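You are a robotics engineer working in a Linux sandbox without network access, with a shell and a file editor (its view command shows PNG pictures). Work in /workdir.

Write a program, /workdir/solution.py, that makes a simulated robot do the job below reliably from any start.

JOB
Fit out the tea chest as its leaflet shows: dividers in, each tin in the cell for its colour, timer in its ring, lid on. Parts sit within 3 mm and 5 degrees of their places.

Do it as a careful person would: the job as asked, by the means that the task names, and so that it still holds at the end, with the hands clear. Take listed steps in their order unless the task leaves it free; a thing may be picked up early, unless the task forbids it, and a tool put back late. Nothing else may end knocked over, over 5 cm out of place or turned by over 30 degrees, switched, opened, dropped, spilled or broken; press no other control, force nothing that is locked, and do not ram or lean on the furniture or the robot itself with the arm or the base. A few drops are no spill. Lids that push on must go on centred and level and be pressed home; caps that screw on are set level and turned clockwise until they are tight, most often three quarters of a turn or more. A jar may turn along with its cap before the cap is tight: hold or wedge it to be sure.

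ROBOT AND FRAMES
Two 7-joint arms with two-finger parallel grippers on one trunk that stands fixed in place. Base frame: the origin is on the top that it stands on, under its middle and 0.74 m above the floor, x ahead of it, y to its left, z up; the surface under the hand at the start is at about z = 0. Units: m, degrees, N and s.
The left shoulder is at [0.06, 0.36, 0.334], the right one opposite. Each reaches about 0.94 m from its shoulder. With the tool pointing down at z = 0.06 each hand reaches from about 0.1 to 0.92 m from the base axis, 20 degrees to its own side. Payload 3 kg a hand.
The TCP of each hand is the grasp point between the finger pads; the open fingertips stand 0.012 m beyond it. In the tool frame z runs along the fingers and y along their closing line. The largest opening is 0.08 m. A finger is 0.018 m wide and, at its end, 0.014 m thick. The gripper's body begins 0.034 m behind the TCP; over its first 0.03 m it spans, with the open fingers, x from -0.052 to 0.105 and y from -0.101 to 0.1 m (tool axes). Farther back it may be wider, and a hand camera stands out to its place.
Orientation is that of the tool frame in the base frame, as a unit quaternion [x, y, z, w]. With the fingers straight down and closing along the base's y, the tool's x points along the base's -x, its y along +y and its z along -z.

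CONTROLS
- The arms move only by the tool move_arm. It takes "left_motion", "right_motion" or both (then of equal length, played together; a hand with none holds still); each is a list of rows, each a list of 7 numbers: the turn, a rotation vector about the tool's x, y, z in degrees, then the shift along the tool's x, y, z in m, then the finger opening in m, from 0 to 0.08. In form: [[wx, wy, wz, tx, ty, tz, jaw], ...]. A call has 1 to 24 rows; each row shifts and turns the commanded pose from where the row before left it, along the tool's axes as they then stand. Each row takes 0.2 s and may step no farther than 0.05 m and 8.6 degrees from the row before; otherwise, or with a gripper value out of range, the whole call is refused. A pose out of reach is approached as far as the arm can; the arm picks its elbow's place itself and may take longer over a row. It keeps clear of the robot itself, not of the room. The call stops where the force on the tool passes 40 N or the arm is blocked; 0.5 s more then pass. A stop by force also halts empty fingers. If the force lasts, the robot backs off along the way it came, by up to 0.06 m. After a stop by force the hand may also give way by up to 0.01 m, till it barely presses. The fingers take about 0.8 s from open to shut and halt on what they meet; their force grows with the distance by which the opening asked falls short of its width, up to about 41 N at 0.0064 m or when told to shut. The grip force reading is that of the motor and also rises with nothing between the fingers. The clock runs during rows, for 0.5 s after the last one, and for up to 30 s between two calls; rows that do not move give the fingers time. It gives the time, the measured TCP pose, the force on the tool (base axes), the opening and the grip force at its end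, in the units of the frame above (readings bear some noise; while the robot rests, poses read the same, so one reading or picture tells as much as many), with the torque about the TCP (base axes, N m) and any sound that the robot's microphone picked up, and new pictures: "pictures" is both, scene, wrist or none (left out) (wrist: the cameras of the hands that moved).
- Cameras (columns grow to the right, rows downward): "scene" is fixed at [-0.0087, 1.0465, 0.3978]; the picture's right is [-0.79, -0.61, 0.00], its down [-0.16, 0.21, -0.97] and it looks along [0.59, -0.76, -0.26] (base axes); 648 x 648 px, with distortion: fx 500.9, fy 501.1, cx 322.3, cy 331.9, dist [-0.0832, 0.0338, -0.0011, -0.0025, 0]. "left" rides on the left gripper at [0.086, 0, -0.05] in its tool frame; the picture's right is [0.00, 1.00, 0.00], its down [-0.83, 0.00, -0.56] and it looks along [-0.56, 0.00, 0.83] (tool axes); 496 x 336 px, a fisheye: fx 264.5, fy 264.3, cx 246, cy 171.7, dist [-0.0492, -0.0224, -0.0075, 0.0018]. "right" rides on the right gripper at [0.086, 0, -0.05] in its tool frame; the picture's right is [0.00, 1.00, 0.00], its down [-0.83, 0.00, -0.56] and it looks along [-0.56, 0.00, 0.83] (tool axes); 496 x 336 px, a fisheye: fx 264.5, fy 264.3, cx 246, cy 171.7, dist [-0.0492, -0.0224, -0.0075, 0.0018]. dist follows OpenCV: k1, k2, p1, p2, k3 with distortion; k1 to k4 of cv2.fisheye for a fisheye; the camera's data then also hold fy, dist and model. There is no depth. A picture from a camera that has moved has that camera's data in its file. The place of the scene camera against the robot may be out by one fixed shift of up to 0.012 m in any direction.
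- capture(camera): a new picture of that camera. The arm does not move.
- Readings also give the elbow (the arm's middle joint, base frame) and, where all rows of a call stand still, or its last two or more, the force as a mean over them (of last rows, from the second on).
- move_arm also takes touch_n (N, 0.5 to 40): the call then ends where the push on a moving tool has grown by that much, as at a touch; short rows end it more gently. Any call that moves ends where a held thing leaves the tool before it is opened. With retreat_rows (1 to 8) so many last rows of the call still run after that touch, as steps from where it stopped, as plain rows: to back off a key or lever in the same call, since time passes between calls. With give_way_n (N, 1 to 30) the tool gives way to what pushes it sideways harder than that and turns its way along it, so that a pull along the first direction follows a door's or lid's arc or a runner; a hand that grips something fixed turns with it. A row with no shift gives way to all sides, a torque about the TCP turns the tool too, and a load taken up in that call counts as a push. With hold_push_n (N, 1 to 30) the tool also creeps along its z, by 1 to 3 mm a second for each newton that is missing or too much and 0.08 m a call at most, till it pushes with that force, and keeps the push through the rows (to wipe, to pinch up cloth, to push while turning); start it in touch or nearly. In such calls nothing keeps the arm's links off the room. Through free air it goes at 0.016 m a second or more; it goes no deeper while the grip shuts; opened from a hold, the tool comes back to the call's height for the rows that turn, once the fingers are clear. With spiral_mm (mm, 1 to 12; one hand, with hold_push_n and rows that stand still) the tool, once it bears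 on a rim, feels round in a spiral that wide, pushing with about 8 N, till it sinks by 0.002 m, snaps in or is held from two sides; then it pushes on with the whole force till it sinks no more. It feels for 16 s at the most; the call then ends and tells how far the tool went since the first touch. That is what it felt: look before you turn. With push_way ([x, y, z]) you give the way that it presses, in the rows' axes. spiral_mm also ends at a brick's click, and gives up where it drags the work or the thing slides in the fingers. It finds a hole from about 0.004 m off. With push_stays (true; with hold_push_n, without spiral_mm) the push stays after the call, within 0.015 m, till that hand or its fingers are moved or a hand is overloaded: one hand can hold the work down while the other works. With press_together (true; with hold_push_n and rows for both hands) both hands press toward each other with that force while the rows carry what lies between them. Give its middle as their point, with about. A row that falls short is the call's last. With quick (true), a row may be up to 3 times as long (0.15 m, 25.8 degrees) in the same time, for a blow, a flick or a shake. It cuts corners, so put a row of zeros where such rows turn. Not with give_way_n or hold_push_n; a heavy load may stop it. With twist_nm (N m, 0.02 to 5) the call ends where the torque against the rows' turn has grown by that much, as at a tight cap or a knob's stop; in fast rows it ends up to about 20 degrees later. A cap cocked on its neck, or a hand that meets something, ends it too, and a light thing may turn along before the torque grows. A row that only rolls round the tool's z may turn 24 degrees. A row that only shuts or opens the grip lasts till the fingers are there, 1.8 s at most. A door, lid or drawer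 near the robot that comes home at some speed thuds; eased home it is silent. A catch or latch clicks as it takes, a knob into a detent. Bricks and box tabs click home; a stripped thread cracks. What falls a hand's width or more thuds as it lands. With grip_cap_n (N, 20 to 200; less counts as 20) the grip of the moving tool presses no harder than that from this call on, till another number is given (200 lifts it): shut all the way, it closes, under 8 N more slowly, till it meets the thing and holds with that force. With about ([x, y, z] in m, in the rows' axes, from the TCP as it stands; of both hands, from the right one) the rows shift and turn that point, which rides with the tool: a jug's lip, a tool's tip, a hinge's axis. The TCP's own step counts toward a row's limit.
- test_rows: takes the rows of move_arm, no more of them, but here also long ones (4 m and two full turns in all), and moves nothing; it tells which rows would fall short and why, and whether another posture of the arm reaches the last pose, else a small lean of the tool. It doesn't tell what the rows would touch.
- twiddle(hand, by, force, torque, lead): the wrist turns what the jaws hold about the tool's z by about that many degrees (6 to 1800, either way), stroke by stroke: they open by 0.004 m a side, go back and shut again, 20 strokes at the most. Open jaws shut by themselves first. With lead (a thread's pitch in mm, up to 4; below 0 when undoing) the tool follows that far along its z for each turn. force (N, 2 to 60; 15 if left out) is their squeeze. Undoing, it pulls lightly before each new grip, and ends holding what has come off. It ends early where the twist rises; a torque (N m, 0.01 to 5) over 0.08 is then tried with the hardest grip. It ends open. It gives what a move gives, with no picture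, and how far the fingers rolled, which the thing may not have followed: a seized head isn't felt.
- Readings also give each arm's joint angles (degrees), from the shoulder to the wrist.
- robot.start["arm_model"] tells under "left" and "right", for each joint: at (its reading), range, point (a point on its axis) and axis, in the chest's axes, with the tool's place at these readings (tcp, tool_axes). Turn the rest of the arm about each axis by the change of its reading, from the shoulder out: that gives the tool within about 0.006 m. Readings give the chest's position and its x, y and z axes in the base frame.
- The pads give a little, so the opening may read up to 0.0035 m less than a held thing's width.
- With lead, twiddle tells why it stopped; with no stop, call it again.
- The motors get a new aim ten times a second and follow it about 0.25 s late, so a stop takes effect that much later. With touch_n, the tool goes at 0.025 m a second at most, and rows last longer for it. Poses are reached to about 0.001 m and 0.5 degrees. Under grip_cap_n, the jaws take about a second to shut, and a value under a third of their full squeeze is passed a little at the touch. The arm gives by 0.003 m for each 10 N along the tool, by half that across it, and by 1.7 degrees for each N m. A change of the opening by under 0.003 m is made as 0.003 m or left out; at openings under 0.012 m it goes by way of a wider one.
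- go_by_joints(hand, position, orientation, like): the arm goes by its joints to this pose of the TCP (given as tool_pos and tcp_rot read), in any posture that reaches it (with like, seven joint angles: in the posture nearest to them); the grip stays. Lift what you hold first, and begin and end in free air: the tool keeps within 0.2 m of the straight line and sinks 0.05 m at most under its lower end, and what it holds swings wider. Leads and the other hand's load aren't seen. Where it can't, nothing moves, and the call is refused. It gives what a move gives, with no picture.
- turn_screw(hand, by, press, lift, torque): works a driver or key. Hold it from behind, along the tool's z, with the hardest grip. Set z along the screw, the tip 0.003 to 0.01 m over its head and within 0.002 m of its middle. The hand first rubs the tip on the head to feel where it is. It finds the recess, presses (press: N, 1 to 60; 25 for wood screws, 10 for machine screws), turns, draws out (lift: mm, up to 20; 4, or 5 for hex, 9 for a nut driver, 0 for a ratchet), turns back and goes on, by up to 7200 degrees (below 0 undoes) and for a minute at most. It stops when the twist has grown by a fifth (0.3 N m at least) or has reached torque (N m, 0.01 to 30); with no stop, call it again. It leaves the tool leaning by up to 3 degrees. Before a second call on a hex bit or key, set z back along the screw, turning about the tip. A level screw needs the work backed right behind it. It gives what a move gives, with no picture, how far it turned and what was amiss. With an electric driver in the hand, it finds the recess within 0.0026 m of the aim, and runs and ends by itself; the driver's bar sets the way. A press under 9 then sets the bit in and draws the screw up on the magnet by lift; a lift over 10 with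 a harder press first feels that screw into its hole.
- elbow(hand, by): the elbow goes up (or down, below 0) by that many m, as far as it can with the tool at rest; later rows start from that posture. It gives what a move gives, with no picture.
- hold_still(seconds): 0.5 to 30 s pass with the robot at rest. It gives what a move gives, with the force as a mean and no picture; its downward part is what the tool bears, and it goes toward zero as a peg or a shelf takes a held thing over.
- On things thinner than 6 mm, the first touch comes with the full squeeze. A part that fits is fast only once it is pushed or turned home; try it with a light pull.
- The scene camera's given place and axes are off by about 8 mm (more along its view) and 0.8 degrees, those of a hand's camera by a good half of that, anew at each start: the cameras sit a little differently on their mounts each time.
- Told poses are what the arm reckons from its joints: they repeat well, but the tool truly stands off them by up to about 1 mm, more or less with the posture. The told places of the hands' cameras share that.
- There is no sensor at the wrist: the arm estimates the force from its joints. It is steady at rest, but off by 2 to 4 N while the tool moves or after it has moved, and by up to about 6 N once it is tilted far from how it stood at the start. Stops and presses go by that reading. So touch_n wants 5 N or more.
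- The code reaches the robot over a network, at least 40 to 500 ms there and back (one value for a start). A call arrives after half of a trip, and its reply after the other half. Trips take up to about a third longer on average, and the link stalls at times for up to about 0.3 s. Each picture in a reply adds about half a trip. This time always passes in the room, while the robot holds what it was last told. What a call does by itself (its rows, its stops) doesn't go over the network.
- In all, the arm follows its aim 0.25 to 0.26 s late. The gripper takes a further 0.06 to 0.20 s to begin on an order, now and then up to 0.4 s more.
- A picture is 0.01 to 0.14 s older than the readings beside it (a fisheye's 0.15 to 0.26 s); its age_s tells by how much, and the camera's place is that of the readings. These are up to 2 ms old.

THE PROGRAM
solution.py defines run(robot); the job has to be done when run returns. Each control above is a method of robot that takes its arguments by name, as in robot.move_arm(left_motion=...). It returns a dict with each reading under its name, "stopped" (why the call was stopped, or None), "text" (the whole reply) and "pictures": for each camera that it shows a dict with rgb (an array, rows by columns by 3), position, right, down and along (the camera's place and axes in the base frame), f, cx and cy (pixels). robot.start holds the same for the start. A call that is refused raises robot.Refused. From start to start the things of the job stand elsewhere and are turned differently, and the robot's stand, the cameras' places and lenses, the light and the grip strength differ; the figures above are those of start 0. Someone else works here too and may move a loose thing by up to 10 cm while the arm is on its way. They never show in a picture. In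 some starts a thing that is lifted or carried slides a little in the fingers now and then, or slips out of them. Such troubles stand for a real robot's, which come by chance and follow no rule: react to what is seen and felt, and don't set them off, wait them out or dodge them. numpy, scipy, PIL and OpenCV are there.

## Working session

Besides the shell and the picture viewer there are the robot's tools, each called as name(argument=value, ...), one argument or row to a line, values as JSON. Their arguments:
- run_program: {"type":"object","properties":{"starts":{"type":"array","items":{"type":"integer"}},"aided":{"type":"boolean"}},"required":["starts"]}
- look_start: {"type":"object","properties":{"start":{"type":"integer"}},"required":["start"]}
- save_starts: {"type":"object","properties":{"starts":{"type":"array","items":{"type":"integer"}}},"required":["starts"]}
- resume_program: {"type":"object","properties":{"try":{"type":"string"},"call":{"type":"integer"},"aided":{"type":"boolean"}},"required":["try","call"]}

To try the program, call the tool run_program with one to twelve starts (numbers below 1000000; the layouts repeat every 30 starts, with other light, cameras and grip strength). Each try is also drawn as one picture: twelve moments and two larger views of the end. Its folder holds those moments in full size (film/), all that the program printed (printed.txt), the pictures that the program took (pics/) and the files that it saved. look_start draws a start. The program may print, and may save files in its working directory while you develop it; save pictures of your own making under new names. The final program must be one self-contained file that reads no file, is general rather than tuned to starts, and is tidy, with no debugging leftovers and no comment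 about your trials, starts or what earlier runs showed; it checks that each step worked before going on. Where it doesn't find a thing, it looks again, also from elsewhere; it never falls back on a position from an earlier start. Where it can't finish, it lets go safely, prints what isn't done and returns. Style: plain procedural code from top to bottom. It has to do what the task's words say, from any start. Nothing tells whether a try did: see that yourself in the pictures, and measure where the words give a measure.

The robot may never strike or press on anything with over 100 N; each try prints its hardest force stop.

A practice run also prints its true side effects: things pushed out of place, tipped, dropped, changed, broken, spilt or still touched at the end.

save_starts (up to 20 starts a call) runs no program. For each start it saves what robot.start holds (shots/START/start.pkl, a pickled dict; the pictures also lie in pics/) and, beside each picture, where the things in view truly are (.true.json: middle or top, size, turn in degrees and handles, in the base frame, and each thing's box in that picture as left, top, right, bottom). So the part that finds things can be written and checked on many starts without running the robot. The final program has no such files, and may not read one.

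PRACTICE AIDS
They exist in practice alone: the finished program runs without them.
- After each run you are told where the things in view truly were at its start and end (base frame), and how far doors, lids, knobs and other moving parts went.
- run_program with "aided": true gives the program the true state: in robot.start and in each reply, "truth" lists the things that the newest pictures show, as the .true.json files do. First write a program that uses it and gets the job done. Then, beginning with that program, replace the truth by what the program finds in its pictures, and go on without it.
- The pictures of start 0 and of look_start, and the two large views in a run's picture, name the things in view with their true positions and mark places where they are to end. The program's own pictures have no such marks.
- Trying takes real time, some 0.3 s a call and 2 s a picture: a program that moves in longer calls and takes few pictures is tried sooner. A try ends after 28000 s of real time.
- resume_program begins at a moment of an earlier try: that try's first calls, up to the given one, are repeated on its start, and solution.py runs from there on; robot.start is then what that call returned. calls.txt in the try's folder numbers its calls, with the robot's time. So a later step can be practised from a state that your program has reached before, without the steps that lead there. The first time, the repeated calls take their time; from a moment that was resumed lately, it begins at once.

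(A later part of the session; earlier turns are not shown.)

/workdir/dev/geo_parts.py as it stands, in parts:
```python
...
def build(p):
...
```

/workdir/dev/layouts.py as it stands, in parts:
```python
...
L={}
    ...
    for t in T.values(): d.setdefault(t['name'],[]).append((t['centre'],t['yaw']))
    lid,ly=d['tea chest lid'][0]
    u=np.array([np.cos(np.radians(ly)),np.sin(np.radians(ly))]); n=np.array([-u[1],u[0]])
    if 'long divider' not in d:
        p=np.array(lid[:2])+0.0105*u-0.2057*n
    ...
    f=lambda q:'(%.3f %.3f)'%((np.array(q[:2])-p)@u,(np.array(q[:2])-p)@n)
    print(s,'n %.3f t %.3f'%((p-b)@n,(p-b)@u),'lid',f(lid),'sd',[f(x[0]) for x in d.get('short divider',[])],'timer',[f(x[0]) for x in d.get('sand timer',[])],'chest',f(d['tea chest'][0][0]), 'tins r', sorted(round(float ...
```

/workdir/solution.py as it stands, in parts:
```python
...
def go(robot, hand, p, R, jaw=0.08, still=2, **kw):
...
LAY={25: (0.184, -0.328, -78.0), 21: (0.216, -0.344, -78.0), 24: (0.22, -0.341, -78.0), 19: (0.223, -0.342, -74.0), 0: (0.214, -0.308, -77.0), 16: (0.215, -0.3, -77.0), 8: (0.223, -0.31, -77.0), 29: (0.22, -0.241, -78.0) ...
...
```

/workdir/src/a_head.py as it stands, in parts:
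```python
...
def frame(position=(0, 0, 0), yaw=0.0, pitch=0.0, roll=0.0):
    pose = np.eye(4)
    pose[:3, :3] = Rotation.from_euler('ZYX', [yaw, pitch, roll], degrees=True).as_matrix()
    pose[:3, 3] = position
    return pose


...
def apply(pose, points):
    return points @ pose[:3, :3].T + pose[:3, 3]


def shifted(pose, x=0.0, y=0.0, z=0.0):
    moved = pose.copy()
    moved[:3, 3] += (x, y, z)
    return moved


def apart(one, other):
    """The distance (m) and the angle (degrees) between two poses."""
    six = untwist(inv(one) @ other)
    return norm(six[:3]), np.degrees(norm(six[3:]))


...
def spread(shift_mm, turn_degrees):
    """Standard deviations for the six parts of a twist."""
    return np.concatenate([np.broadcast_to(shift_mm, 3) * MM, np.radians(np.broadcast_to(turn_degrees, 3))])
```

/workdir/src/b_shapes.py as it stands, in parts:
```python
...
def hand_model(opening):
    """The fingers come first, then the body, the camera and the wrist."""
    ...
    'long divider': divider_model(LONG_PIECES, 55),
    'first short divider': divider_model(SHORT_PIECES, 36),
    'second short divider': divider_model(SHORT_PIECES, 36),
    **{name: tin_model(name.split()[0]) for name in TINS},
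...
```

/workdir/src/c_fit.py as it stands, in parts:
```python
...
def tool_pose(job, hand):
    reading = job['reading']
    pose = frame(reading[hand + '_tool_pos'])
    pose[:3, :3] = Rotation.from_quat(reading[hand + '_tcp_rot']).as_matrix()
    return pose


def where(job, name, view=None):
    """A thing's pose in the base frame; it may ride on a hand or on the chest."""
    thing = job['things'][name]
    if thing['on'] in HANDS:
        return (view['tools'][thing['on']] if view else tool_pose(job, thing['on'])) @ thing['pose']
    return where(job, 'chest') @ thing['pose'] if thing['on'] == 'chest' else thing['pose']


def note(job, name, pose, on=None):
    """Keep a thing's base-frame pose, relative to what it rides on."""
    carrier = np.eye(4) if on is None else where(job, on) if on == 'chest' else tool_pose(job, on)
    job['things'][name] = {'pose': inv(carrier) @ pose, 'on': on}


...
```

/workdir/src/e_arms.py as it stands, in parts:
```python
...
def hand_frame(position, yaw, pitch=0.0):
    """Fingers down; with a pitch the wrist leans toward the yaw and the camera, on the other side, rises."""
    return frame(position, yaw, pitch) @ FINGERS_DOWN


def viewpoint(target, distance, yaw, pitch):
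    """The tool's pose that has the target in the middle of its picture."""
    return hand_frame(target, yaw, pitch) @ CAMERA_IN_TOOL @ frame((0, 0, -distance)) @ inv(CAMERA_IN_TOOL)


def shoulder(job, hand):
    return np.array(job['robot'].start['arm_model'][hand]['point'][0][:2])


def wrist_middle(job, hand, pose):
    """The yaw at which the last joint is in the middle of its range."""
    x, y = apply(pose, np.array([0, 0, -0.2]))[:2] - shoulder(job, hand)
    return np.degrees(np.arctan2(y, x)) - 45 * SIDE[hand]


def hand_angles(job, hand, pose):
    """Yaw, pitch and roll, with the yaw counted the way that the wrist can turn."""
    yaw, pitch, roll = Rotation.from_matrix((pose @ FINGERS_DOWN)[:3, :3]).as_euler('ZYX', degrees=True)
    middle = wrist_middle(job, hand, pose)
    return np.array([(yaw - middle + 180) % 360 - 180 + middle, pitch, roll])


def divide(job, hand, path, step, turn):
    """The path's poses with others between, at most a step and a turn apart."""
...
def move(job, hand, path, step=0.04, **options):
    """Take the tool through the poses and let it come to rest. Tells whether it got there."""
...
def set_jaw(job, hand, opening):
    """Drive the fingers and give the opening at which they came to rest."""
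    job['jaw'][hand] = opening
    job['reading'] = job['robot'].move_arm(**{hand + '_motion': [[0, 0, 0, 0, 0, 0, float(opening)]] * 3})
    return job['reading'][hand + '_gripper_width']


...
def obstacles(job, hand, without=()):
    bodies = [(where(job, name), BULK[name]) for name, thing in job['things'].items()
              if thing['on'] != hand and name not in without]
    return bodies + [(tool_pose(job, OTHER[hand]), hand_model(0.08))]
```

```bash
cd /workdir/src
cat > f_plan.py <<'E'
# ---------------------------------------------------------------- planning

def load_of(job, hand):
    """What the hand holds, as a list of (pose in the tool's frame, solids)."""
    return [(thing['pose'], BULK[name]) for name, thing in job['things'].items() if thing['on'] == hand]


def room(job, hand, poses, moving, without=(), most=0.01):
    """The least gap that the moving bodies, given in the tool's frame, keep along the tool's poses."""
    bodies = obstacles(job, hand, without)
    for pose, (own, solids) in itertools.product(poses, moving):
        most = gap(pose @ own, solids, bodies, most)
    return most


def route(job, hand, start, end, load, extra=0.0):
    """Up over the things, out from the arm's own base, across, in again and down."""
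    tops = [apply(where(job, name), part['corners'])[:, 2].max() for name, thing in job['things'].items()
            if thing['on'] not in HANDS and name != 'leaflet' for part in BULK[name]]
    level = max([0.08] + tops) + 0.015 + extra
    raised, drawn_out = [], []
    for pose in (start, end):
        lowest = min(apply(pose @ own, part['corners'])[:, 2].min()
                     for own, solids in [(np.eye(4), hand_model(0.0))] + load for part in solids)
        raised.append(shifted(pose, z=max(0, level - lowest)))
        radial = pose[:2, 3] - shoulder(job, hand)
        drawn_out.append(shifted(raised[-1], *radial * max(0, 0.3 / norm(radial) - 1)))
    if apart(start, end)[0] < 0.12 and apart(start, end)[1] < 20:
        return [*raised, end]
    return [raised[0], *drawn_out, raised[1], end]


def clear_route(job, hand, start, end, load, without=()):
    """A route whose crossing part touches nothing, or None."""
    moving = [(np.eye(4), hand_model(0.08))] + load
    for extra in (0.0, 0.06, 0.16):
        path = route(job, hand, start, end, load, extra)
        if room(job, hand, divide(job, hand, path[:-1], 0.03, 15), moving, without) > 0.008:
            return path
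    return None


def within_wrist(job, hand, pose):
    return abs(hand_angles(job, hand, pose)[0] - wrist_middle(job, hand, pose)) < 150


def travel(job, hand, end, step=0.04):
    """Go to a pose in free air by a route that is clear and within reach. Tells whether it got there."""
    path = within_wrist(job, hand, end) and clear_route(job, hand, job['aim'][hand], end, load_of(job, hand))
    return bool(path) and reachable(job, hand, path) and move(job, hand, path, step)


def grips(name):
    """Ways to hold a part, each (cost, tool's pose in the part's frame), and its width between the fingers."""
    if 'divider' in name:
        leans = (((40, 25), (55, 25), (60, 35), (70, 35), (75, 45), (82, 55), (86, 62), (20, 15), (0, 0)) if 'long' in name
                 else ((27, 25), (32, 35), (45, 45), (52, 55), (25, 10)))
        return [(rank, frame(yaw=yaw) @ hand_frame((along * MM, 0, 0.046), 0, pitch))
                for rank, (along, pitch) in enumerate(leans) for yaw in (0, 180)], 0.004
    if name == 'lid':
        return [(abs(abs(yaw) - 90) / 30 + rank, hand_frame((0, 0, 0.056), yaw, pitch))
                for rank, pitch in enumerate((10, 0, 25)) for yaw in range(-180, 180, 30)], 0.028
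    height, width = (0.068, 0.034) if name in TINS else (0.067, 0.026)
    return [(rank + abs(yaw % 90 - 45) / -90, hand_frame((0, 0, height), yaw, pitch))
            for rank, pitch in enumerate((10, 0, 25, 35, 45)) for yaw in range(-180, 180, 15)], width


def seats(name):
    """The poses in the chest's frame in which a part sits right."""
    yaws = (range(0, 360, 15) if name == 'timer' else (0, 90, 180, 270) if name in TINS
            else (90, 270) if 'short' in name else (0, 180))
    return [frame(np.array(STEPS[name]) * MM, yaw) for yaw in yaws]


def settings(job, hand, name, grip, start):
    """Ways to set in a part held by this grip, the best first: its seat, and how far above it the hand must let go."""
    hand_shape = [(np.eye(4), hand_model(grips(name)[1] + 0.008))]
    ends = [(seat, where(job, 'chest') @ seat @ grip) for seat in seats(name)]
    ends = [(seat, end) for seat, end in ends if within_wrist(job, hand, end)]
    ends.sort(key=lambda each: abs(hand_angles(job, hand, each[1])[0] - wrist_middle(job, hand, each[1]))
              + 0.5 * abs(hand_angles(job, hand, each[1])[0] - hand_angles(job, hand, start)[0]))
    for early, (seat, end) in itertools.product((0.0, 0.006, 0.012, 0.02), ends):
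        if room(job, hand, [shifted(end, z=early + up) for up in (0, 0.015, 0.03)], hand_shape, [name]) > 0.0015:
            yield seat, early


def plan_grasp(job, hand, name):
    """The handiest grasp from which the part can also be lifted, carried and set in: (tool's pose, opening)."""
    options, width = grips(name)
    pose = where(job, name)
    options = [(cost + abs(hand_angles(job, hand, pose @ grip)[0] - wrist_middle(job, hand, pose @ grip) - 45 * SIDE[hand]) / 120, grip)
               for cost, grip in options if within_wrist(job, hand, pose @ grip)]
    options.sort(key=lambda option: option[0])
    for opening, (_, grip) in itertools.product((width + 0.018, width + 0.009), options):
        grasp, load = pose @ grip, [(inv(grip), BULK[name])]
        if room(job, hand, [shifted(grasp, z=up) for up in (0, 0.015, 0.03)], [(np.eye(4), hand_model(opening))]) < 0.003:
            continue
        way_in = clear_route(job, hand, job['aim'][hand], grasp, [])
        if not way_in or not reachable(job, hand, way_in):
            continue
        for seat, early in itertools.islice(settings(job, hand, name, grip, grasp), 2):
            way_on = clear_route(job, hand, grasp, shifted(where(job, 'chest') @ seat @ grip, z=early), load, [name])
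            if way_on and reachable(job, hand, way_in + way_on):
                return grasp, opening
    return None
E
cd ..; cat > dev/build.sh <<'E'
#!/bin/bash
# build.sh [hook files...]
cd /workdir; rm -f solution.py
for f in src/[a-z]_*.py; do cat $f >> solution.py; printf '\n\n' >> solution.py; done
for f in "$@"; do cat $f >> solution.py; printf '\n\n' >> solution.py; done
python - <<'P'
s=open('/workdir/solution.py').read().rstrip('\n')+'\n'; open('/workdir/solution.py','w').write(s); compile(s,'solution.py','exec'); print(s.count('\n'),'lines')
P
E
chmod +x dev/build.sh
python - <<'E'
import sys; sys.path.insert(0,'dev')
from layouts import *
out={}
for s,d in L.items():
    T={}
    for k,v in d.items():
        c,a=v[0]
        if k.endswith('tea tin'): T[k.replace('tea ','')]=(c[0],c[1],0.004,a)
    c,a=d['tea chest'][0]; T['chest']=(round(c[0]-0.0235*np.cos(np.radians(a)),4),round(c[1]-0.0235*np.sin(np.radians(a)),4),0,a)
    c,ly=d['tea chest lid'][0]; T['lid']=(c[0],c[1],0.004,ly)
    u=np.array([np.cos(np.radians(ly)),np.sin(np.radians(ly))]); n=np.array([-u[1],u[0]]); p=np.array(d['long divider'][0][0][:2])
    T['long divider']=(*p.round(4),0.004,ly)
    T['first short divider']=(*(p-0.042*u+0.05*n).round(4),0.004,ly); T['second short divider']=(*(p-0.042*u+0.1*n).round(4),0.004,ly)
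    c=d['sand timer'][0][0] if 'sand timer' in d else (p+0.078*u+0.073*n).round(4); T['timer']=(c[0],c[1],0.004,0)
    c,a=d['tea chest leaflet'][0]; T['leaflet']=(c[0],c[1],0,a)
    out[s]={k:tuple(float(x) for x in v) for k,v in T.items()}
open('dev/lay_data.py','w').write('LAY = '+repr(out)+'\n')
E
cat > dev/hook_probe.py <<'E'
import time
REST = {h: hand_frame((0.30, 0.60*SIDE[h], 0.34), 0) for h in HANDS}
def run(robot):
    job = {'robot': robot, 'reading': robot.start, 'things': {}, 'mount': {h: np.eye(4) for h in HANDS}, 'jaw': {h: 0.08 for h in HANDS}}
    job['aim'] = {h: tool_pose(job, h) for h in HANDS}
    for h in HANDS:
        a = job['aim'][h]; up = shifted(a, z=max(0, 0.35-a[2,3]))
        print(move(job, h, [up, hand_frame((0.38, a[1,3], 0.35), 0), REST[h]]))
    global reachable
    r0 = reachable; cnt = [0]
    def reachable(*a):
        cnt[0] += 1; return r0(*a)
    def probe(hand, names):
        for s, T in LAY.items():
            job['things'] = {}
            for k, v in T.items(): note(job, k, frame(v[:3], v[3]))
            out = []; t0 = time.time()
            for name in STEPS:
                if name not in job['things']: continue
                if name in names:
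                    cnt[0] = 0; p = plan_grasp(job, hand, name)
                    r = norm(where(job, name)[:2,3]-shoulder(job, hand))
                    if p is None: out.append('%s r%.0f FAIL/%d' % (name[:3], r*1000, cnt[0]))
                    else:
                        g = inv(where(job, name)) @ p[0]; a = hand_angles(job, hand, p[0]); e = next(settings(job, hand, name, g, p[0]))[1]
                        out.append('%s r%.0f s%.0f y%.0f p%.0f e%.0f%s/%d' % (name[:3], r*1000, abs(g[0,3])*1000, a[0], a[1], e*1000, '' if p[1]-grips(name)[1] > 0.01 else ' n', cnt[0]))
                note(job, name, where(job, 'chest') @ seats(name)[0], 'chest')
            print(s, ' | '.join(out), '%.0fs' % (time.time()-t0))
    move(job, 'right', [hand_frame((0.36, -0.3, 0.25), 0, 20)])
    probe('right', [n for n in STEPS if n not in TINS])
    move(job, 'right', [REST['right']])
    move(job, 'left', [hand_frame((0.38, 0.3, 0.25), 0, 10)])
    probe('left', TINS)
E
dev/build.sh dev/lay_data.py dev/hook_probe.py; python -c "
import time; t=time.time(); import solution as s; print(time.time()-t, len(s.MODELS['red tin'][0]['planes']), s.MODELS['red tin'][0]['corners'].min(0), s.MODELS['red tin'][0]['corners'].max(0), [len(p['wire']) for p in s.hand_model(0.02)])
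t=time.time(); s.hand_model(0.03); print(time.time()-t)"
```

```text
655 lines
0.4933743476867676 62 [-0.027 -0.027  0.   ] [0.027 0.027 0.052] [44, 60, 44, 60, 268, 128, 148, 684]
0.0017244815826416016
```

run_program(
  starts=[25],
)

```text
start 25: the program ran to its end; ended at 566 s after 3283 calls; force stops 0; side effects: none; picture: runs/009_start25/film.png
truly, at the start (base frame, m): tea chest middle [0.317, 0.05, 0.031], turned -87.0 degrees; long divider middle [0.184, -0.328, 0.029], turned -78.0 degrees; short divider middle [0.224, -0.277, 0.029], turned 12.0 degrees; short divider middle [0.273, -0.266, 0.029], turned 12.0 degrees; red tea tin middle [0.428, 0.49, 0.041], turned 141.0 degrees; green tea tin middle [0.299, 0.495, 0.041], turned -118.0 degrees; blue tea tin middle [0.429, 0.363, 0.041], turned -80.0 degrees; yellow tea tin middle [0.208, 0.391, 0.041], turned -58.0 degrees; black tea tin middle [0.336, 0.347, 0.041], turned -80.0 degrees; orange tea tin middle [0.244, 0.331, 0.041], turned -80.0 degrees; sand timer middle [0.272, -0.389, 0.039], turned -78.0 degrees; tea chest lid middle [0.383, -0.275, 0.034], turned -78.0 degrees; tea chest leaflet middle [0.548, 0.014, 0.133], turned -90.0 degrees; filter hopper middle [0.88, 0.04, 0.313], turned 40.0 degrees; water filter jug middle [0.896, 0.054, 0.225], turned 40.0 degrees; parts tray middle [0.33, 0.408, 0.007], turned -80.0 degrees
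truly, at the end (base frame, m): tea chest middle [0.317, 0.05, 0.031], turned -87.0 degrees; long divider middle [0.184, -0.328, 0.029], turned -78.0 degrees; short divider middle [0.224, -0.277, 0.029], turned 12.0 degrees; short divider middle [0.273, -0.266, 0.029], turned 12.0 degrees; red tea tin middle [0.428, 0.49, 0.041], turned 141.0 degrees; green tea tin middle [0.299, 0.495, 0.041], turned -118.0 degrees; blue tea tin middle [0.429, 0.363, 0.041], turned -80.0 degrees; yellow tea tin middle [0.208, 0.391, 0.041], turned -58.0 degrees; black tea tin middle [0.336, 0.347, 0.041], turned -80.0 degrees; orange tea tin middle [0.244, 0.331, 0.041], turned -80.0 degrees; sand timer middle [0.272, -0.389, 0.039], turned -78.0 degrees; tea chest lid middle [0.383, -0.275, 0.034], turned -78.0 degrees; parts tray middle [0.33, 0.408, 0.007], turned -80.0 degrees; tea chest leaflet middle [0.548, 0.014, 0.133], turned -90.0 degrees
2 | gre r286 s0 y13 p0 e0/2 | blu r414 s0 y13 p0 e0/2 | yel r178 FAIL/40 | bla r354 s0 y6 p0 e0/2 | ora r271 s0 y-77 p0 e0/2 21s
14 red r370 s0 y48 p0 e6/2 | gre r268 s0 y7 p0 e0/3 | blu r388 s0 y12 p0 e6/2 | yel r183 FAIL/40 | bla r308 s0 y-9 p0 e0/2 | ora r215 FAIL/40 39s
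15 red r423 s0 y31 p0 e6/2 | gre r288 s0 y-42 p0 e0/2 | blu r420 s0 y10 p0 e6/2 | yel r211 FAIL/40 | bla r327 s0 y-3 p0 e0/2 | ora r255 FAIL/40 38s
16 red r378 s0 y13 p0 e6/2 | gre r277 s0 y12 p0 e0/2 | blu r424 s0 y19 p0 e6/2 | yel r191 FAIL/40 | bla r299 s0 y12 p0 e0/2 | ora r215 FAIL/40 35s
17 red r386 s0 y-5 p0 e6/2 | gre r290 s0 y-11 p0 e0/2 | blu r391 s0 y22 p0 e6/2 | yel r189 FAIL/40 | bla r282 s0 y11 p0 e0/2 | ora r191 FAIL/40 39s
18 red r361 s0 y7 p0 e0/2 | gre r274 s0 y-24 p0 e0/2 | blu r424 s0 y-22 p0 e0/2 | yel r206 FAIL/40 | bla r339 s0 y11 p0 e0/2 | ora r270 s0 y-79 p0 e0/2 22s
19 red r382 s0 y22 p0 e0/2 | gre r276 s0 y-3 p0 e0/2 | blu r404 s0 y-11 p0 e0/2 | yel r170 FAIL/40 | bla r299 s0 y12 p0 e0/2 | ora r215 FAIL/40 37s
20 red r422 s0 y62 p0 e0/2 | gre r337 s0 y11 p0 e0/2 | blu r391 s0 y12 p0 e0/2 | yel r217 FAIL/40 | bla r297 s0 y12 p0 e0/2 | ora r204 FAIL/40 38s
21 red r373 s0 y12 p0 e0/2 | gre r292 s0 y9 p0 e0/2 | blu r409 s0 y18 p0 e0/2 | yel r177 FAIL/40 | bla r344 s0 y11 p0 e0/2 | ora r221 FAIL/40 35s
22 red r423 s0 y18 p0 e0/2 | gre r278 s0 y-6 p0 e0/2 | blu r461 s0 y-22 p0 e0/2 | yel r207 FAIL/40 | bla r352 s0 y18 p0 e0/2 | ora r284 s0 y-82 p0 e0/2 23s
23 red r372 s0 y1 p0 e0/2 | gre r265 FAIL/112 | blu r379 s0 y22 p0 e0/2 | yel r167 FAIL/40 | bla r327 s0 y12 p0 e0/2 | ora r267 s0 y-78 p0 e0/2 71s
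24 red r365 s0 y-21 p0 e0/2 | gre r281 s0 y6 p0 e0/2 | blu r416 s0 y31 p0 e0/2 | yel r186 FAIL/40 | bla r312 s0 y12 p0 e0/2 | ora r238 FAIL/40 37s
25 red r390 s0 y51 p0 e6/2 | gre r274 s0 y62 p0 e0/2 | blu r369 s0 y10 p0 e6/2 | yel r151 FAIL/40 | bla r276 s0 y10 p0 e0/2 | ora r186 FAIL/40 37s
26 red r344 s0 y29 p0 e0/2 | gre r274 s0 y12 p0 e0/2 | blu r395 s0 y12 p0 e0/2 | yel r163 FAIL/40 | bla r312 s0 y12 p0 e0/2 | ora r238 FAIL/40 40s
27 red r376 s0 y20 p0 e0/2 | gre r268 s0 y2 p0 e0/2 | blu r429 s0 y3 p0 e0/2 | yel r206 FAIL/40 | bla r333 s0 y12 p0 e0/2 | ora r274 s0 y-75 p0 e0/2 21s
28 red r375 s0 y-20 p0 e0/2 | gre r257 FAIL/72 | blu r415 s0 y19 p0 e0/2 | yel r170 FAIL/40 | bla r312 s0 y12 p0 e0/2 | ora r238 FAIL/40 71s
29 red r382 s0 y12 p0 e0/2 | gre r295 s0 y13 p0 e0/2 | blu r386 s0 y12 p0 e0/2 | yel r178 FAIL/40 | bla r303 s0 y3 p0 e0/2 | ora r204 FAIL/40 39s
```

```bash
cd /workdir; head -42 runs/009_start25/printed.txt | cut -c1-220
```

```text
True
True
0 lon r163 s75 y103 p45 e12/14 | fir r220 s27 y103 p25 e0/2 | sec r268 s27 y103 p25 e0/2 | tim r316 s0 y0 p10 e0/2 | lid r368 s0 y13 p10 e0/2 9s
1 lon r183 s70 y-74 p35 e6/5 | fir r202 s27 y-74 p25 e0/2 | sec r249 s27 y-74 p25 e0/2 | tim r290 s0 y-0 p10 e0/2 | lid r360 s0 y16 p10 e0/2 4s
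2 lon r179 s70 y-78 p35 e6/5 | fir r212 s27 y-78 p25 e0/2 | sec r261 s27 y-78 p25 e0/2 | tim r282 s0 y-0 p10 e0/2 | lid r371 s0 y12 p10 e0/2 4s
3 lon r197 s70 y-71 p35 e6/5 | fir r225 s27 y-71 p25 e0/2 | sec r273 s27 y-71 p25 e0/2 | tim r302 s0 y0 p10 e0/2 | lid r384 s0 y19 p10 e0/2 4s
4 lon r178 s70 y102 p35 e6/7 | fir r235 s27 y102 p25 e0/2 | sec r284 s27 y102 p25 e0/2 | tim r259 s0 y0 p10 e0/2 | lid r384 s0 y12 p10 e0/2 6s
5 lon r182 s70 y-76 p35 e6/5 | fir r213 s27 y-76 p25 e0/2 | sec r262 s27 y-76 p25 e0/2 | tim r285 s0 y-0 p10 e0/2 | lid r373 s0 y14 p10 e0/2 4s
6 lon r166 s75 y101 p45 e12/11 | fir r224 s27 y101 p25 e0/2 | sec r272 s27 y101 p25 e0/2 | tim r243 s0 y0 p10 e0/2 | lid r372 s0 y11 p10 e0/2 8s
7 lon r180 s40 y-77 p25 e0/2 | fir r212 s27 y-77 p25 e0/2 | sec r261 s27 y-77 p25 e0/2 | tim r362 s0 y0 p10 e0/2 | lid r371 s0 y13 p10 e0/2 4s
8 lon r170 s75 y103 p45 e12/11 | fir r227 s27 y103 p25 e0/2 | sec r275 s27 y103 p25 e0/2 | tim r251 s0 y-0 p10 e0/2 | lid r377 s0 y13 p10 e0/2 7s
9 lon r209 s40 y102 p25 e0/2 | fir r273 s27 y102 p25 e0/2 | sec r316 s27 y102 p25 e0/2 | tim r319 s0 y-0 p10 e0/2 | lid r402 s0 y12 p10 e0/2 3s
10 lon r209 s40 y107 p25 e0/2 | fir r270 s27 y107 p25 e0/2 | sec r317 s27 y107 p25 e0/2 | tim r270 s0 y0 p10 e0/2 | lid r411 s0 y17 p10 e0/2 2s
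11 lon r221 s40 y104 p25 e0/2 | fir r286 s27 y104 p25 e0/2 | sec r329 s27 y104 p25 e0/2 | tim r267 s0 y0 p10 e0/2 | lid r415 s0 y14 p10 e0/2 3s
12 lon r219 s40 y102 p25 e0/2 | fir r284 s27 y102 p25 e0/2 | sec r326 s27 y102 p25 e0/2 | tim r272 s0 y0 p10 e0/2 | lid r409 s0 y12 p10 e0/2 3s
13 lon r179 s70 y-76 p35 e6/5 | fir r207 s27 y-76 p25 e0/2 | sec r255 s27 y-76 p25 e0/2 | tim r285 s0 y0 p10 e0/2 | lid r365 s0 y14 p10 e0/2 4s
14 lon r184 s60 y103 p35 e0/4 | fir r241 s27 y103 p25 e0/2 | sec r290 s27 y103 p25 e0/2 | tim r263 s0 y0 p10 e0/2 | lid r390 s0 y13 p10 e0/2 5s
15 lon r174 s70 y-75 p35 e6/5 | fir r213 s45 y105 p45 e12/7 | sec r262 s27 y-75 p25 e0/2 | tim r275 s0 y-0 p10 e0/2 | lid r372 s0 y15 p10 e0/2 8s
16 lon r166 s75 y103 p45 e12/11 | fir r224 s27 y103 p25 e0/2 | sec r273 s27 y103 p25 e0/2 | tim r243 s0 y0 p10 e0/2 | lid r372 s0 y13 p10 e0/2 7s
17 lon r184 s60 y105 p35 e0/6 | fir r243 s27 y105 p25 e0/2 | sec r291 s27 y105 p25 e0/2 | tim r334 s0 y-0 p10 e0/2 | lid r390 s0 y15 p10 e0/2 4s
18 lon r163 FAIL/24 | fir r198 s32 y-78 p35 e0/4 | sec r248 s27 y-78 p25 e0/2 | tim r297 s0 y-0 p10 e0/2 | lid r357 s0 y12 p10 e0/2 15s
19 lon r164 s75 y-74 p45 e12/14 | fir r212 s32 y106 p35 e0/4 | sec r262 s27 y106 p25 e0/2 | tim r350 s0 y0 p10 e0/2 | lid r368 s0 y16 p10 e0/2 10s
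20 lon r223 s40 y100 p25 e0/2 | fir r289 s27 y100 p25 e0/2 | sec r330 s27 y100 p25 e0/2 | tim r261 s0 y0 p10 e0/2 | lid r412 s0 y10 p10 e0/2 3s
21 lon r157 s70 y-78 p35 e6/5 | fir r207 s32 y102 p35 e0/4 | sec r257 s27 y102 p25 e0/2 | tim r249 s0 y-0 p10 e0/2 | lid r362 s0 y12 p10 e0/2 6s
22 lon r170 s70 y-78 p35 e6/5 | fir r201 s27 y-78 p25 e0/3 | sec r250 s27 y-78 p25 e0/2 | tim r276 s0 y0 p10 e0/2 | lid r361 s0 y12 p10 e0/2 5s
23 lon r163 s60 y-78 p35 e0/8 | fir r201 s32 y-78 p35 e0/4 | sec r251 s27 y-78 p25 e0/2 | tim r437 s0 y0 p10 e0/2 | lid r360 s0 y12 p10 e0/2 7s
24 lon r161 s60 y-78 p35 e0/6 | fir r212 s32 y102 p35 e0/4 | sec r262 s27 y102 p25 e0/2 | tim r337 s0 y-0 p10 e0/2 | lid r366 s0 y12 p10 e0/2 6s
25 lon r128 s86 y102 p62 e20/11 | fir r184 s32 y102 p35 e0/4 | sec r233 s27 y102 p25 e0/2 | tim r214 s0 y0 p25 e0/37 | lid r334 s0 y12 p10 e0/2 22s
26 lon r174 s70 y-74 p35 e6/5 | fir r206 s27 y-74 p25 e0/2 | sec r255 s27 y-74 p25 e0/2 | tim r278 s0 y0 p10 e0/2 | lid r365 s0 y16 p10 e0/2 4s
27 lon r158 s70 y-79 p35 e6/5 | fir r197 s45 y101 p45 e12/5 | sec r247 s27 y-79 p25 e0/2 | tim r260 s0 y-0 p10 e0/2 | lid r356 s0 y11 p10 e0/2 6s
28 lon r161 s60 y-78 p35 e0/6 | fir r212 s32 y102 p35 e0/4 | sec r262 s27 y102 p25 e0/2 | tim r457 s0 y0 p10 e0/2 | lid r366 s0 y12 p10 e0/2 6s
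29 lon r199 s55 y102 p25 e0/5 | fir r263 s27 y102 p25 e0/2 | sec r308 s27 y102 p25 e0/2 | tim r254 s0 y0 p10 e0/2 | lid r398 s0 y12 p10 e0/2 4s
0 red r403 s0 y47 p0 e0/2 | gre r310 s0 y-23 p0 e0/2 | blu r397 s0 y13 p0 e0/2 | yel r203 FAIL/40 | bla r315 s0 y10 p0 e0/2 | ora r228 FAIL/40 36s
1 red r414 s0 y14 p0 e6/2 | gre r288 s0 y36 p0 e0/2 | blu r440 s0 y29 p0 e6/2 | yel r199 FAIL/40 | bla r362 s0 y3 p0 e0/2 | ora r187 FAIL/40 37s
2 red r368 s0 y12 p0 e6/2 | gre r260 FAIL/112 | blu r409 s0 y12 p0 e6/2 | yel r200 FAIL/40 | bla r361 s0 y-58 p0 e0/2 | ora r267 s0 y-78 p0 e6/2 70s
3 red r367 s0 y11 p0 e0/2 | gre r245 FAIL/40 | blu r393 s0 y11 p0 e0/2 | yel r156 FAIL/40 | bla r314 s0 y-62 p0 e0/2 | ora r237 FAIL/40 49s
4 red r352 s0 y13 p0 e0/2 | gre r284 s0 y5 p0 e0/2 | blu r388 s0 y12 p0 e0/2 | yel r193 FAIL/40 | bla r280 s0 y15 p0 e0/2 | ora r215 FAIL/40 36s
5 red r388 s0 y8 p0 e6/2 | gre r292 s0 y12 p0 e0/2 | blu r441 s0 y17 p0 e6/2 | yel r170 FAIL/40 | bla r339 s0 y12 p0 e0/2 | ora r269 s0 y-78 p0 e6/2 21s
6 red r396 s0 y43 p0 e0/2 | gre r300 s0 y15 p0 e0/2 | blu r413 s0 y15 p0 e0/2 | yel r204 FAIL/40 | bla r351 s0 y-33 p0 e0/2 | ora r241 FAIL/40 35s
7 red r355 s0 y-38 p0 e0/2 | gre r312 s0 y8 p0 e0/2 | blu r386 s0 y4 p0 e0/2 | yel r225 FAIL/40 | bla r353 s0 y-41 p0 e0/2 | ora r264 s0 y-76 p0 e0/3 21s
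8 red r393 s0 y13 p0 e6/2 | gre r270 s0 y-17 p0 e0/2 | blu r388 s0 y12 p0 e6/2 | yel r176 FAIL/40 | bla r299 s0 y12 p0 e0/2 | ora r215 FAIL/40 36s
9 red r448 s0 y16 p0 e6/2 | gre r330 s0 y6 p0 e0/2 | blu r449 s0 y-3 p0 e6/2 | yel r239 FAIL/40 | bla r321 s0 y13 p0 e0/2 | ora r227 FAIL/40 38s
```

```bash
cd /workdir/src
python - <<'E'
s=open('f_plan.py').read()
a=s.index("    if 'divider' in name:\n        leans"); b=s.index("    if name == 'lid':")
s=s[:a]+'''    if 'divider' in name:
        places = (40, 50, 60, 70, 78, 86) if 'long' in name else (27, 36, 45, 54)
        return [((along - places[0]) / 20 + abs(pitch - 25) / 10, frame(yaw=yaw) @ hand_frame((along * MM, 0, 0.048), 0, pitch))
                for along in places for pitch in (5, 15, 25, 32, 39, 46, 54, 62) for yaw in (0, 180)], 0.004
'''+s[b:]
s=s.replace("(0.068, 0.034) if name in TINS","(0.072, 0.034) if name in TINS")
open('f_plan.py','w').write(s)
E
cat > g_look.py <<'E'
# ----------------------------------------------------------------- looking

STANDING = spread((4, 4, 0.7), (0.3, 0.3, 4))
TILTED = spread((4, 4, 3), (4, 4, 5))
HELD = spread(2, 2)
FIRM = spread(0.15, 0.1)


def rest_pose(hand):
    return hand_frame((0.30, 0.60 * SIDE[hand], 0.34), 0)


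def look_over(job, hand, target, distance, swing=40):
    """Pictures of a place from three sides."""
    x, y = target[:2] - shoulder(job, hand)
    facing, views = np.clip(np.degrees(np.arctan2(y, x)), -30, 30), []
    for yaw, pitch in ((facing - swing, 18), (facing, 46), (facing + swing, 18)):
        for back in (0.0, 0.06):
            if travel(job, hand, viewpoint(target, distance + back, yaw, pitch)):
                views.append(photograph(job, hand))
                break
    return views


def confirmed(result):
    count, share = result
    return count >= 25 and share >= 0.6


def survey(job):
    """Find the chest, learn from it how each camera sits on its mount, and find all the parts."""
    for hand in HANDS:
        raised = shifted(job['aim'][hand], z=max(0, 0.35 - job['aim'][hand][2, 3]))
        move(job, hand, [raised, hand_frame((0.38, raised[1, 3], 0.35), 0), rest_pose(hand)])
    for hand in ('left', 'right'):
        views = look_over(job, hand, np.array([0.33, 0.04, 0]), 0.36)
        if 'chest' not in job['things']:
            search(job, views, 'chest')
            search(job, views, 'leaflet')
        views += look_over(job, hand, apply(where(job, 'chest'), np.array([0.02, 0, 0.03])), 0.22, 60)
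        fit(job, views, {'chest': spread((10, 10, 0.3), (0.05, 0.05, 5))}, (12, 8, 5, 3, 2), calibrate=True)
        views += look_over(job, hand, np.array([0.33, 0.36 * SIDE[hand], 0]), 0.36)
        for name in STEPS:
            if (name in TINS) == (hand == 'left'):
                search(job, views[-3:], name)
        travel(job, hand, rest_pose(hand))
E
cat > h_work.py <<'E'
# ----------------------------------------------------------------- working

def pick_up(job, hand, name):
    plan = plan_grasp(job, hand, name)
    if plan is None:
        return False
    grasp, opening = plan
    grip, width = inv(where(job, name)) @ grasp, grips(name)[1]
    job['jaw'][hand] = opening
    if not travel(job, hand, shifted(grasp, z=0.06)):
        return False
    for height in (0.025, 0.0):
        if not confirmed(fit(job, [photograph(job, hand)], {name: STANDING}, (6, 4, 2))[name]):
            return False
        if not move(job, hand, [shifted(where(job, name) @ grip, z=height)], 0.005, touch_n=9):
            return False
    if abs(set_jaw(job, hand, 0.0) - width) > 0.003:
        return False
    note(job, name, where(job, name), hand)
    return move(job, hand, [shifted(job['aim'][hand], z=0.025)], 0.008)


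def watch(job, hand, target):
    """A picture of the target from the other hand, which then withdraws."""
    watcher, views = OTHER[hand], []
    job['jaw'][watcher] = 0.08
    for distance, yaw in itertools.product((0.26, 0.29, 0.33), (100, 115, 85)):
        pose = viewpoint(target, distance, yaw * SIDE[hand], -34)
        if room(job, watcher, [pose], [(np.eye(4), hand_model(0.08))], most=0.03) >= 0.025 and travel(job, watcher, pose):
            views = [photograph(job, watcher)]
            break
    travel(job, watcher, rest_pose(watcher))
    return views


def approach(job, hand, target, heights):
    """Come down to the last height above the target pose, taking out the arm's own error on the way."""
    for height in heights:
        error = job['aim'][hand] @ inv(tool_pose(job, hand))
        if not move(job, hand, [error @ shifted(target, z=height)], 0.003, touch_n=8):
            return False
    return True


def set_in(job, hand, name):
    thing = job['things'][name]
    entry = {'lid': 0.010, 'timer': 0.0135}.get(name, 0.054)
    for seat, early in settings(job, hand, name, inv(thing['pose']), job['aim'][hand]):
        end = shifted(where(job, 'chest') @ seat @ inv(thing['pose']), z=early)
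        path = clear_route(job, hand, job['aim'][hand], end, load_of(job, hand))
        if path and reachable(job, hand, path):
            break
    else:
        return False

    def target():
        return where(job, 'chest') @ seat @ inv(thing['pose'])

    if 'divider' in name or name == 'lid':
        shown = shifted(where(job, 'chest') @ seat, z=0.035 if name == 'lid' else entry + 0.012)
        if 'long' in name:
            shown = shown @ frame(yaw=-80)
        if not travel(job, hand, shown @ inv(thing['pose']), 0.03):
            return False
        views = [photograph(job, hand)] + watch(job, hand, apply(shown, np.array([0, 0, 0.01])))
        fit(job, views, {name: HELD, 'chest': STANDING}, (8, 5, 3, 2))
        move(job, hand, [shifted(target(), z=entry + 0.014)], 0.02)
    elif not travel(job, hand, shifted(target(), z=entry + 0.014), 0.03):
        return False
    if name != 'lid':
        fit(job, [photograph(job, hand)], {name: FIRM if 'divider' in name else HELD, 'chest': STANDING}, (8, 5, 3, 2))
    approach(job, hand, target(), (entry + 0.009, entry + 0.005, entry + 0.002))
    approach(job, hand, target(), (early + 0.0007,))
    if name == 'lid':
        move(job, hand, [shifted(job['aim'][hand], z=-0.012)], 0.002, touch_n=22)
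    pose = where(job, name)
    set_jaw(job, hand, grips(name)[1] + 0.008)
    note(job, name, where(job, 'chest') @ seat, 'chest')
    move(job, hand, [shifted(job['aim'][hand], z=0.03)], 0.01)
    job['jaw'][hand] = 0.08
    if travel(job, hand, viewpoint(apply(where(job, 'chest'), np.array([0.02, 0, 0.05])), 0.2, -40 * SIDE[hand], 18)):
        fit(job, [photograph(job, hand)], {name: HELD, 'chest': STANDING}, (8, 5, 3, 2))
    return True


def run(robot):
    job = {'robot': robot, 'reading': robot.start, 'things': {}, 'jaw': dict.fromkeys(HANDS, 0.08),
           'mount': dict.fromkeys(HANDS, np.eye(4))}
    job['aim'] = {hand: tool_pose(job, hand) for hand in HANDS}
    survey(job)
    last = 'right'
    for name in STEPS:
        hand = 'left' if name in TINS else 'right'
        if hand != last:
            travel(job, last, rest_pose(last))
        last = hand
        if not (pick_up(job, hand, name) and set_in(job, hand, name)):
            print('not done:', name)
            return
    travel(job, last, rest_pose(last))
E
cd ..; cat > dev/hook_log.py <<'E'
import pickle, time, copy, sys
DEV = {'truth': {}, 'log': [], 't0': time.time(), 'calls': 0, 'depth': 0}
def fmt(T):
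    e = Rotation.from_matrix(T[:3,:3]).as_euler('ZYX', degrees=True)
    return '(%.1f %.1f %.1f | %.1f %.1f %.1f)' % (*(T[:3,3]*1000), *e)
def say(*a): print('%3d %s' % (DEV['calls'], ' '*DEV['depth']) + ' '.join(str(x) for x in a))
class Proxy:
    def __init__(s, r): s.r = r; s.start = r.start; s.Refused = r.Refused
    def __getattr__(s, k):
        f = getattr(s.r, k)
        def g(**kw):
            r = f(**kw); DEV['calls'] += 1
            if r.get('truth'): DEV['truth'] = r['truth']
            if k != 'test_rows':
                extra = {q: r[q] for q in r if not any(w in q for w in ('tool_pos','tcp_rot','force','torque','gripper_','joint','elbow','chest ','time','text','pictures','truth','stopped','taken'))}
                if r.get('stopped') or extra:
                    h = 'left' if 'left_motion' in kw else 'right'
                    say('!!', k, r.get('stopped'), extra, r.get(h+'_contact_force'), r.get(h+'_tool_pos'), r.get(h+'_gripper_width'))
            return r
        return g
def slim(v):
    return {k: (x.astype(np.uint8) if k == 'rgb' else x) for k, x in v.items() if k not in ('hands', 'angles') and not k.startswith('_')}
_photograph = photograph
def photograph(job, hand):
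    v = _photograph(job, hand); v['id'] = DEV['calls']; v['truth'] = DEV['truth']
    v['widths'] = {h: job['reading'][h+'_gripper_width'] for h in HANDS}
    DEV['log'].append(('view', slim(v), copy.deepcopy(job['things']), dict(job['mount'])))
    return v
_fit = fit
def fit(job, views, freedom, reaches=(5,3,2), calibrate=False):
    before = {n: job['things'][n]['pose'] for n in freedom}
    out = _fit(job, views, freedom, reaches, calibrate)
    if not DEV.get('quiet'):
        DEV['log'].append(('fit', [(v['id'], v['sway']) for v in views], copy.deepcopy(job['things']), dict(job['mount']), list(freedom)))
        say('fit', [v['id'] for v in views], '; '.join('%s %d %.2f d%s%s' % (n, *out[n], fmt(inv(before[n]) @ job['things'][n]['pose']), ' AT'+fmt(job['things'][n]['pose']) if job['things'][n]['on'] == 'chest' else '') for n in freedom), 'mount'+fmt(job['mount'][views[0]['hand']]) if calibrate else '')
    return out
def wrap(name, show=lambda *a: '', enter=False):
    f = globals()[name]
    def g(job, *a, **k):
        if enter: say('>', name, *[x for x in a if isinstance(x, str)], 't=%.0f real %.0f' % (job['reading']['time'], time.time()-DEV['t0']))
        DEV['depth'] += 1
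        try: out = f(job, *a, **k)
        finally: DEV['depth'] -= 1
        t = show(job, out, *a)
        if t: say(name, t)
        return out
    globals()[name] = g
def show_plan(job, out, hand, name):
    if out is None: return 'NONE'
    return 's%.0f %s open %.3f' % (abs((inv(where(job, name)) @ out[0])[0,3])*1000, hand_angles(job, hand, out[0]).round(0), out[1])
def show_approach(job, out, hand, target, heights):
    n = [n for n, t in job['things'].items() if t['on'] == hand]
    return '%s h%.0f part in chest %s F %s' % (out, heights[-1]*1000, fmt(inv(where(job, 'chest')) @ where(job, n[0])) if n else '', job['reading'][hand+'_contact_force'])
wrap('plan_grasp', show_plan); wrap('approach', show_approach)
wrap('travel', lambda job, out, hand, end, *a: '' if out else 'FAILED %s %s' % (hand, fmt(end)))
wrap('move', lambda job, out, hand, path, *a: '' if out else 'short %s by %s joints %s' % (hand, fmt(inv(path[-1]) @ tool_pose(job, hand)), job['reading'][hand+'_joint angles']))
wrap('set_jaw', lambda job, out, hand, o: '%.4f -> %.4f %s N' % (o, out, job['reading'][hand+'_gripper_force']))
for _n in ('pick_up', 'set_in'): wrap(_n, lambda job, out, *a: '' if out else 'FAILED', True)
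_run = run
def run(robot):
    try: _run(Proxy(robot))
    finally:
        say('end real %.0f' % (time.time()-DEV['t0'])); pickle.dump(DEV['log'], open('log.pkl', 'wb'))
E
cat > dev/hook_truth.py <<'E'
def true_pose(name, truths, near=None):
    key = {'chest': 'tea chest', 'lid': 'tea chest lid', 'leaflet': 'tea chest leaflet', 'timer': 'sand timer'}.get(name, 'short divider' if 'short' in name else name.replace(' tin', ' tea tin'))
    ts = sorted({tuple(t['centre']): t for tr in truths for t in tr if t['name'] == key}.values(), key=lambda t: t['centre'][0])
    if not ts: return None
    t = ts[-1] if 'second' in name else ts[0]
    T = frame((*t['centre'][:2], t['foot_top_z'][0]), t['yaw'] - (90 if 'short' in name else 0))
    return T @ frame((-0.0235, 0, 0)) if name == 'chest' else T
def search(job, views, name):
    T = true_pose(name, [v['truth'] for v in views])
    if T is None: say('no truth for', name); return False
    note(job, name, T)
    if name not in ('leaflet', 'chest'): fit(job, views, {name: TILTED if name in TINS else STANDING}, (5, 3, 2))
    return True
E
dev/build.sh dev/hook_truth.py dev/hook_log.py
```

```text
846 lines
```

run_program(
  starts=[10],
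  aided=true,
)

```text
start 10: the program ran to its end; ended at 575 s after 449 calls; force stops 0; side effects: none; picture: runs/010_start10/film.png
truly, at the start (base frame, m): tea chest middle [0.316, 0.142, 0.031], turned -91.0 degrees; long divider middle [0.23, -0.239, 0.029], turned -73.0 degrees; short divider middle [0.265, -0.185, 0.029], turned 17.0 degrees; short divider middle [0.313, -0.17, 0.029], turned 17.0 degrees; red tea tin middle [0.379, 0.54, 0.041], turned -21.0 degrees; green tea tin middle [0.289, 0.503, 0.041], turned -156.0 degrees; blue tea tin middle [0.475, 0.441, 0.045], turned 155.0 degrees; yellow tea tin middle [0.207, 0.508, 0.045], turned -47.0 degrees; black tea tin middle [0.407, 0.424, 0.041], turned 105.0 degrees; orange tea tin middle [0.262, 0.385, 0.041], turned -78.0 degrees; sand timer middle [0.322, -0.293, 0.039], turned -73.0 degrees; tea chest lid middle [0.424, -0.169, 0.034], turned -73.0 degrees; tea chest leaflet middle [0.563, 0.133, 0.133], turned -85.0 degrees; parts tray middle [0.345, 0.465, 0.007], turned -78.0 degrees; filter hopper middle [0.93, 0.14, 0.313], turned 40.0 degrees; filter jug lid middle [0.93, 0.14, 0.393], turned 40.0 degrees
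truly, at the end (base frame, m): tea chest middle [0.316, 0.142, 0.031], turned -91.0 degrees; long divider middle [0.316, 0.166, 0.035], turned -91.0 degrees; red tea tin middle [0.347, 0.226, 0.047], turned 179.0 degrees; yellow tea tin middle [0.286, 0.225, 0.047], turned 179.0 degrees; sand timer middle [0.315, 0.042, 0.045], turned 14.0 degrees; tea chest lid middle [0.316, 0.166, 0.084], turned 89.0 degrees; parts tray middle [0.345, 0.465, 0.007], turned -78.0 degrees
ad pan, tilt': [13.2, 61.4]} [1.1, -0.1, -0.1] [0.4217, -0.1693, 0.0615] 0.0275
425  set_jaw 0.0000 -> 0.0275 33.3 N
426   !! move_arm None {'head pan, tilt': [13.2, 61.4]} [0.9, -0.7, -3.2] [0.4218, -0.1693, 0.0865] 0.0275
426 > set_in right lid t=534 real 771
429    !! move_arm None {'head pan, tilt': [13.2, 61.4]} [-0.5, -0.1, -1.9] [0.3261, 0.1366, 0.1615] 0.0275
430    !! move_arm None {'head pan, tilt': [13.2, 61.4]} [0.4, 0.2, -0.8] [0.3163, 0.1666, 0.1489] 0.0275
433    !! move_arm None {'head pan, tilt': [13.2, 61.4]} [-0.2, -0.4, -1.2] [0.3567, 0.4049, 0.1944] 0.0801
436    !! move_arm None {'head pan, tilt': [13.2, 61.4]} [1.5, -1.0, -2.0] [0.2995, 0.6004, 0.34] 0.0801
436  fit [431, 434] lid 313 0.82 d(0.1 -2.1 0.7 | -0.0 0.1 -0.4); chest 162 0.81 d(0.2 0.8 -0.1 | -0.1 -0.1 0.1) 
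437   !! move_arm None {'head pan, tilt': [13.2, 61.4]} [-0.2, 0.2, -1.7] [0.3149, 0.1664, 0.1378] 0.0275
438    !! move_arm None {'head pan, tilt': [13.2, 61.4]} [0.0, -1.5, -0.2] [0.3157, 0.1653, 0.1293] 0.0275
439    !! move_arm None {'head pan, tilt': [13.2, 61.4]} [1.2, 0.2, -0.5] [0.316, 0.165, 0.1257] 0.0275
440    !! move_arm None {'head pan, tilt': [13.2, 61.4]} [-0.7, -0.2, -1.7] [0.3161, 0.1657, 0.1226] 0.0275
440  approach True h12 part in chest (-0.5 0.4 63.9 | 179.8 0.1 -0.1) F [-0.7, -0.2, -1.7]
441    !! move_arm None {'head pan, tilt': [13.2, 61.4]} [1.1, 0.1, -0.7] [0.3156, 0.1647, 0.1111] 0.0275
441  approach True h1 part in chest (0.6 -0.2 52.4 | 179.9 0.1 -0.0) F [1.1, 0.1, -0.7]
442   !! move_arm stopped in row 6 (right hand): the force on the tool changed by as much as was asked; the commanded pose now lies on the row's line, as far along as the tool got {'head pan, tilt': [13.2, 61.4]} [0.9, 0.2, -1.9] [0.3162, 0.1657, 0.111] 0.0275
442  move short right by (0.4 0.5 -14.3 | 0.2 -0.1 -0.3) joints [98.4, 34.2, -35.5, 111.5, 19.7, 50.9, -37.0]
443   !! move_arm None {'head pan, tilt': [13.2, 61.4]} [0.7, 0.1, 0.8] [0.3152, 0.1653, 0.1108] 0.0356
443  set_jaw 0.0360 -> 0.0356 0.1 N
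444   !! move_arm None {'head pan, tilt': [13.2, 61.4]} [0.1, -1.0, 0.5] [0.3155, 0.1649, 0.1405] 0.0356
446    !! move_arm None {'head pan, tilt': [13.2, 61.4]} [0.3, -0.8, 0.7] [0.2723, 0.1099, 0.2429] 0.0796
447  fit [447] lid 111 0.59 d(1.1 2.9 -1.7 | 2.0 -1.4 0.2) AT(-1.1 -2.9 50.3 | -178.0 -1.4 0.2); chest 75 0.60 d(0.6 0.4 0.0 | 0.0 0.0 -0.0) 
449   !! move_arm None {'head pan, tilt': [13.2, 61.4]} [-0.5, 0.8, 0.1] [0.3016, -0.6009, 0.3402] 0.0796
449 end real 836
```

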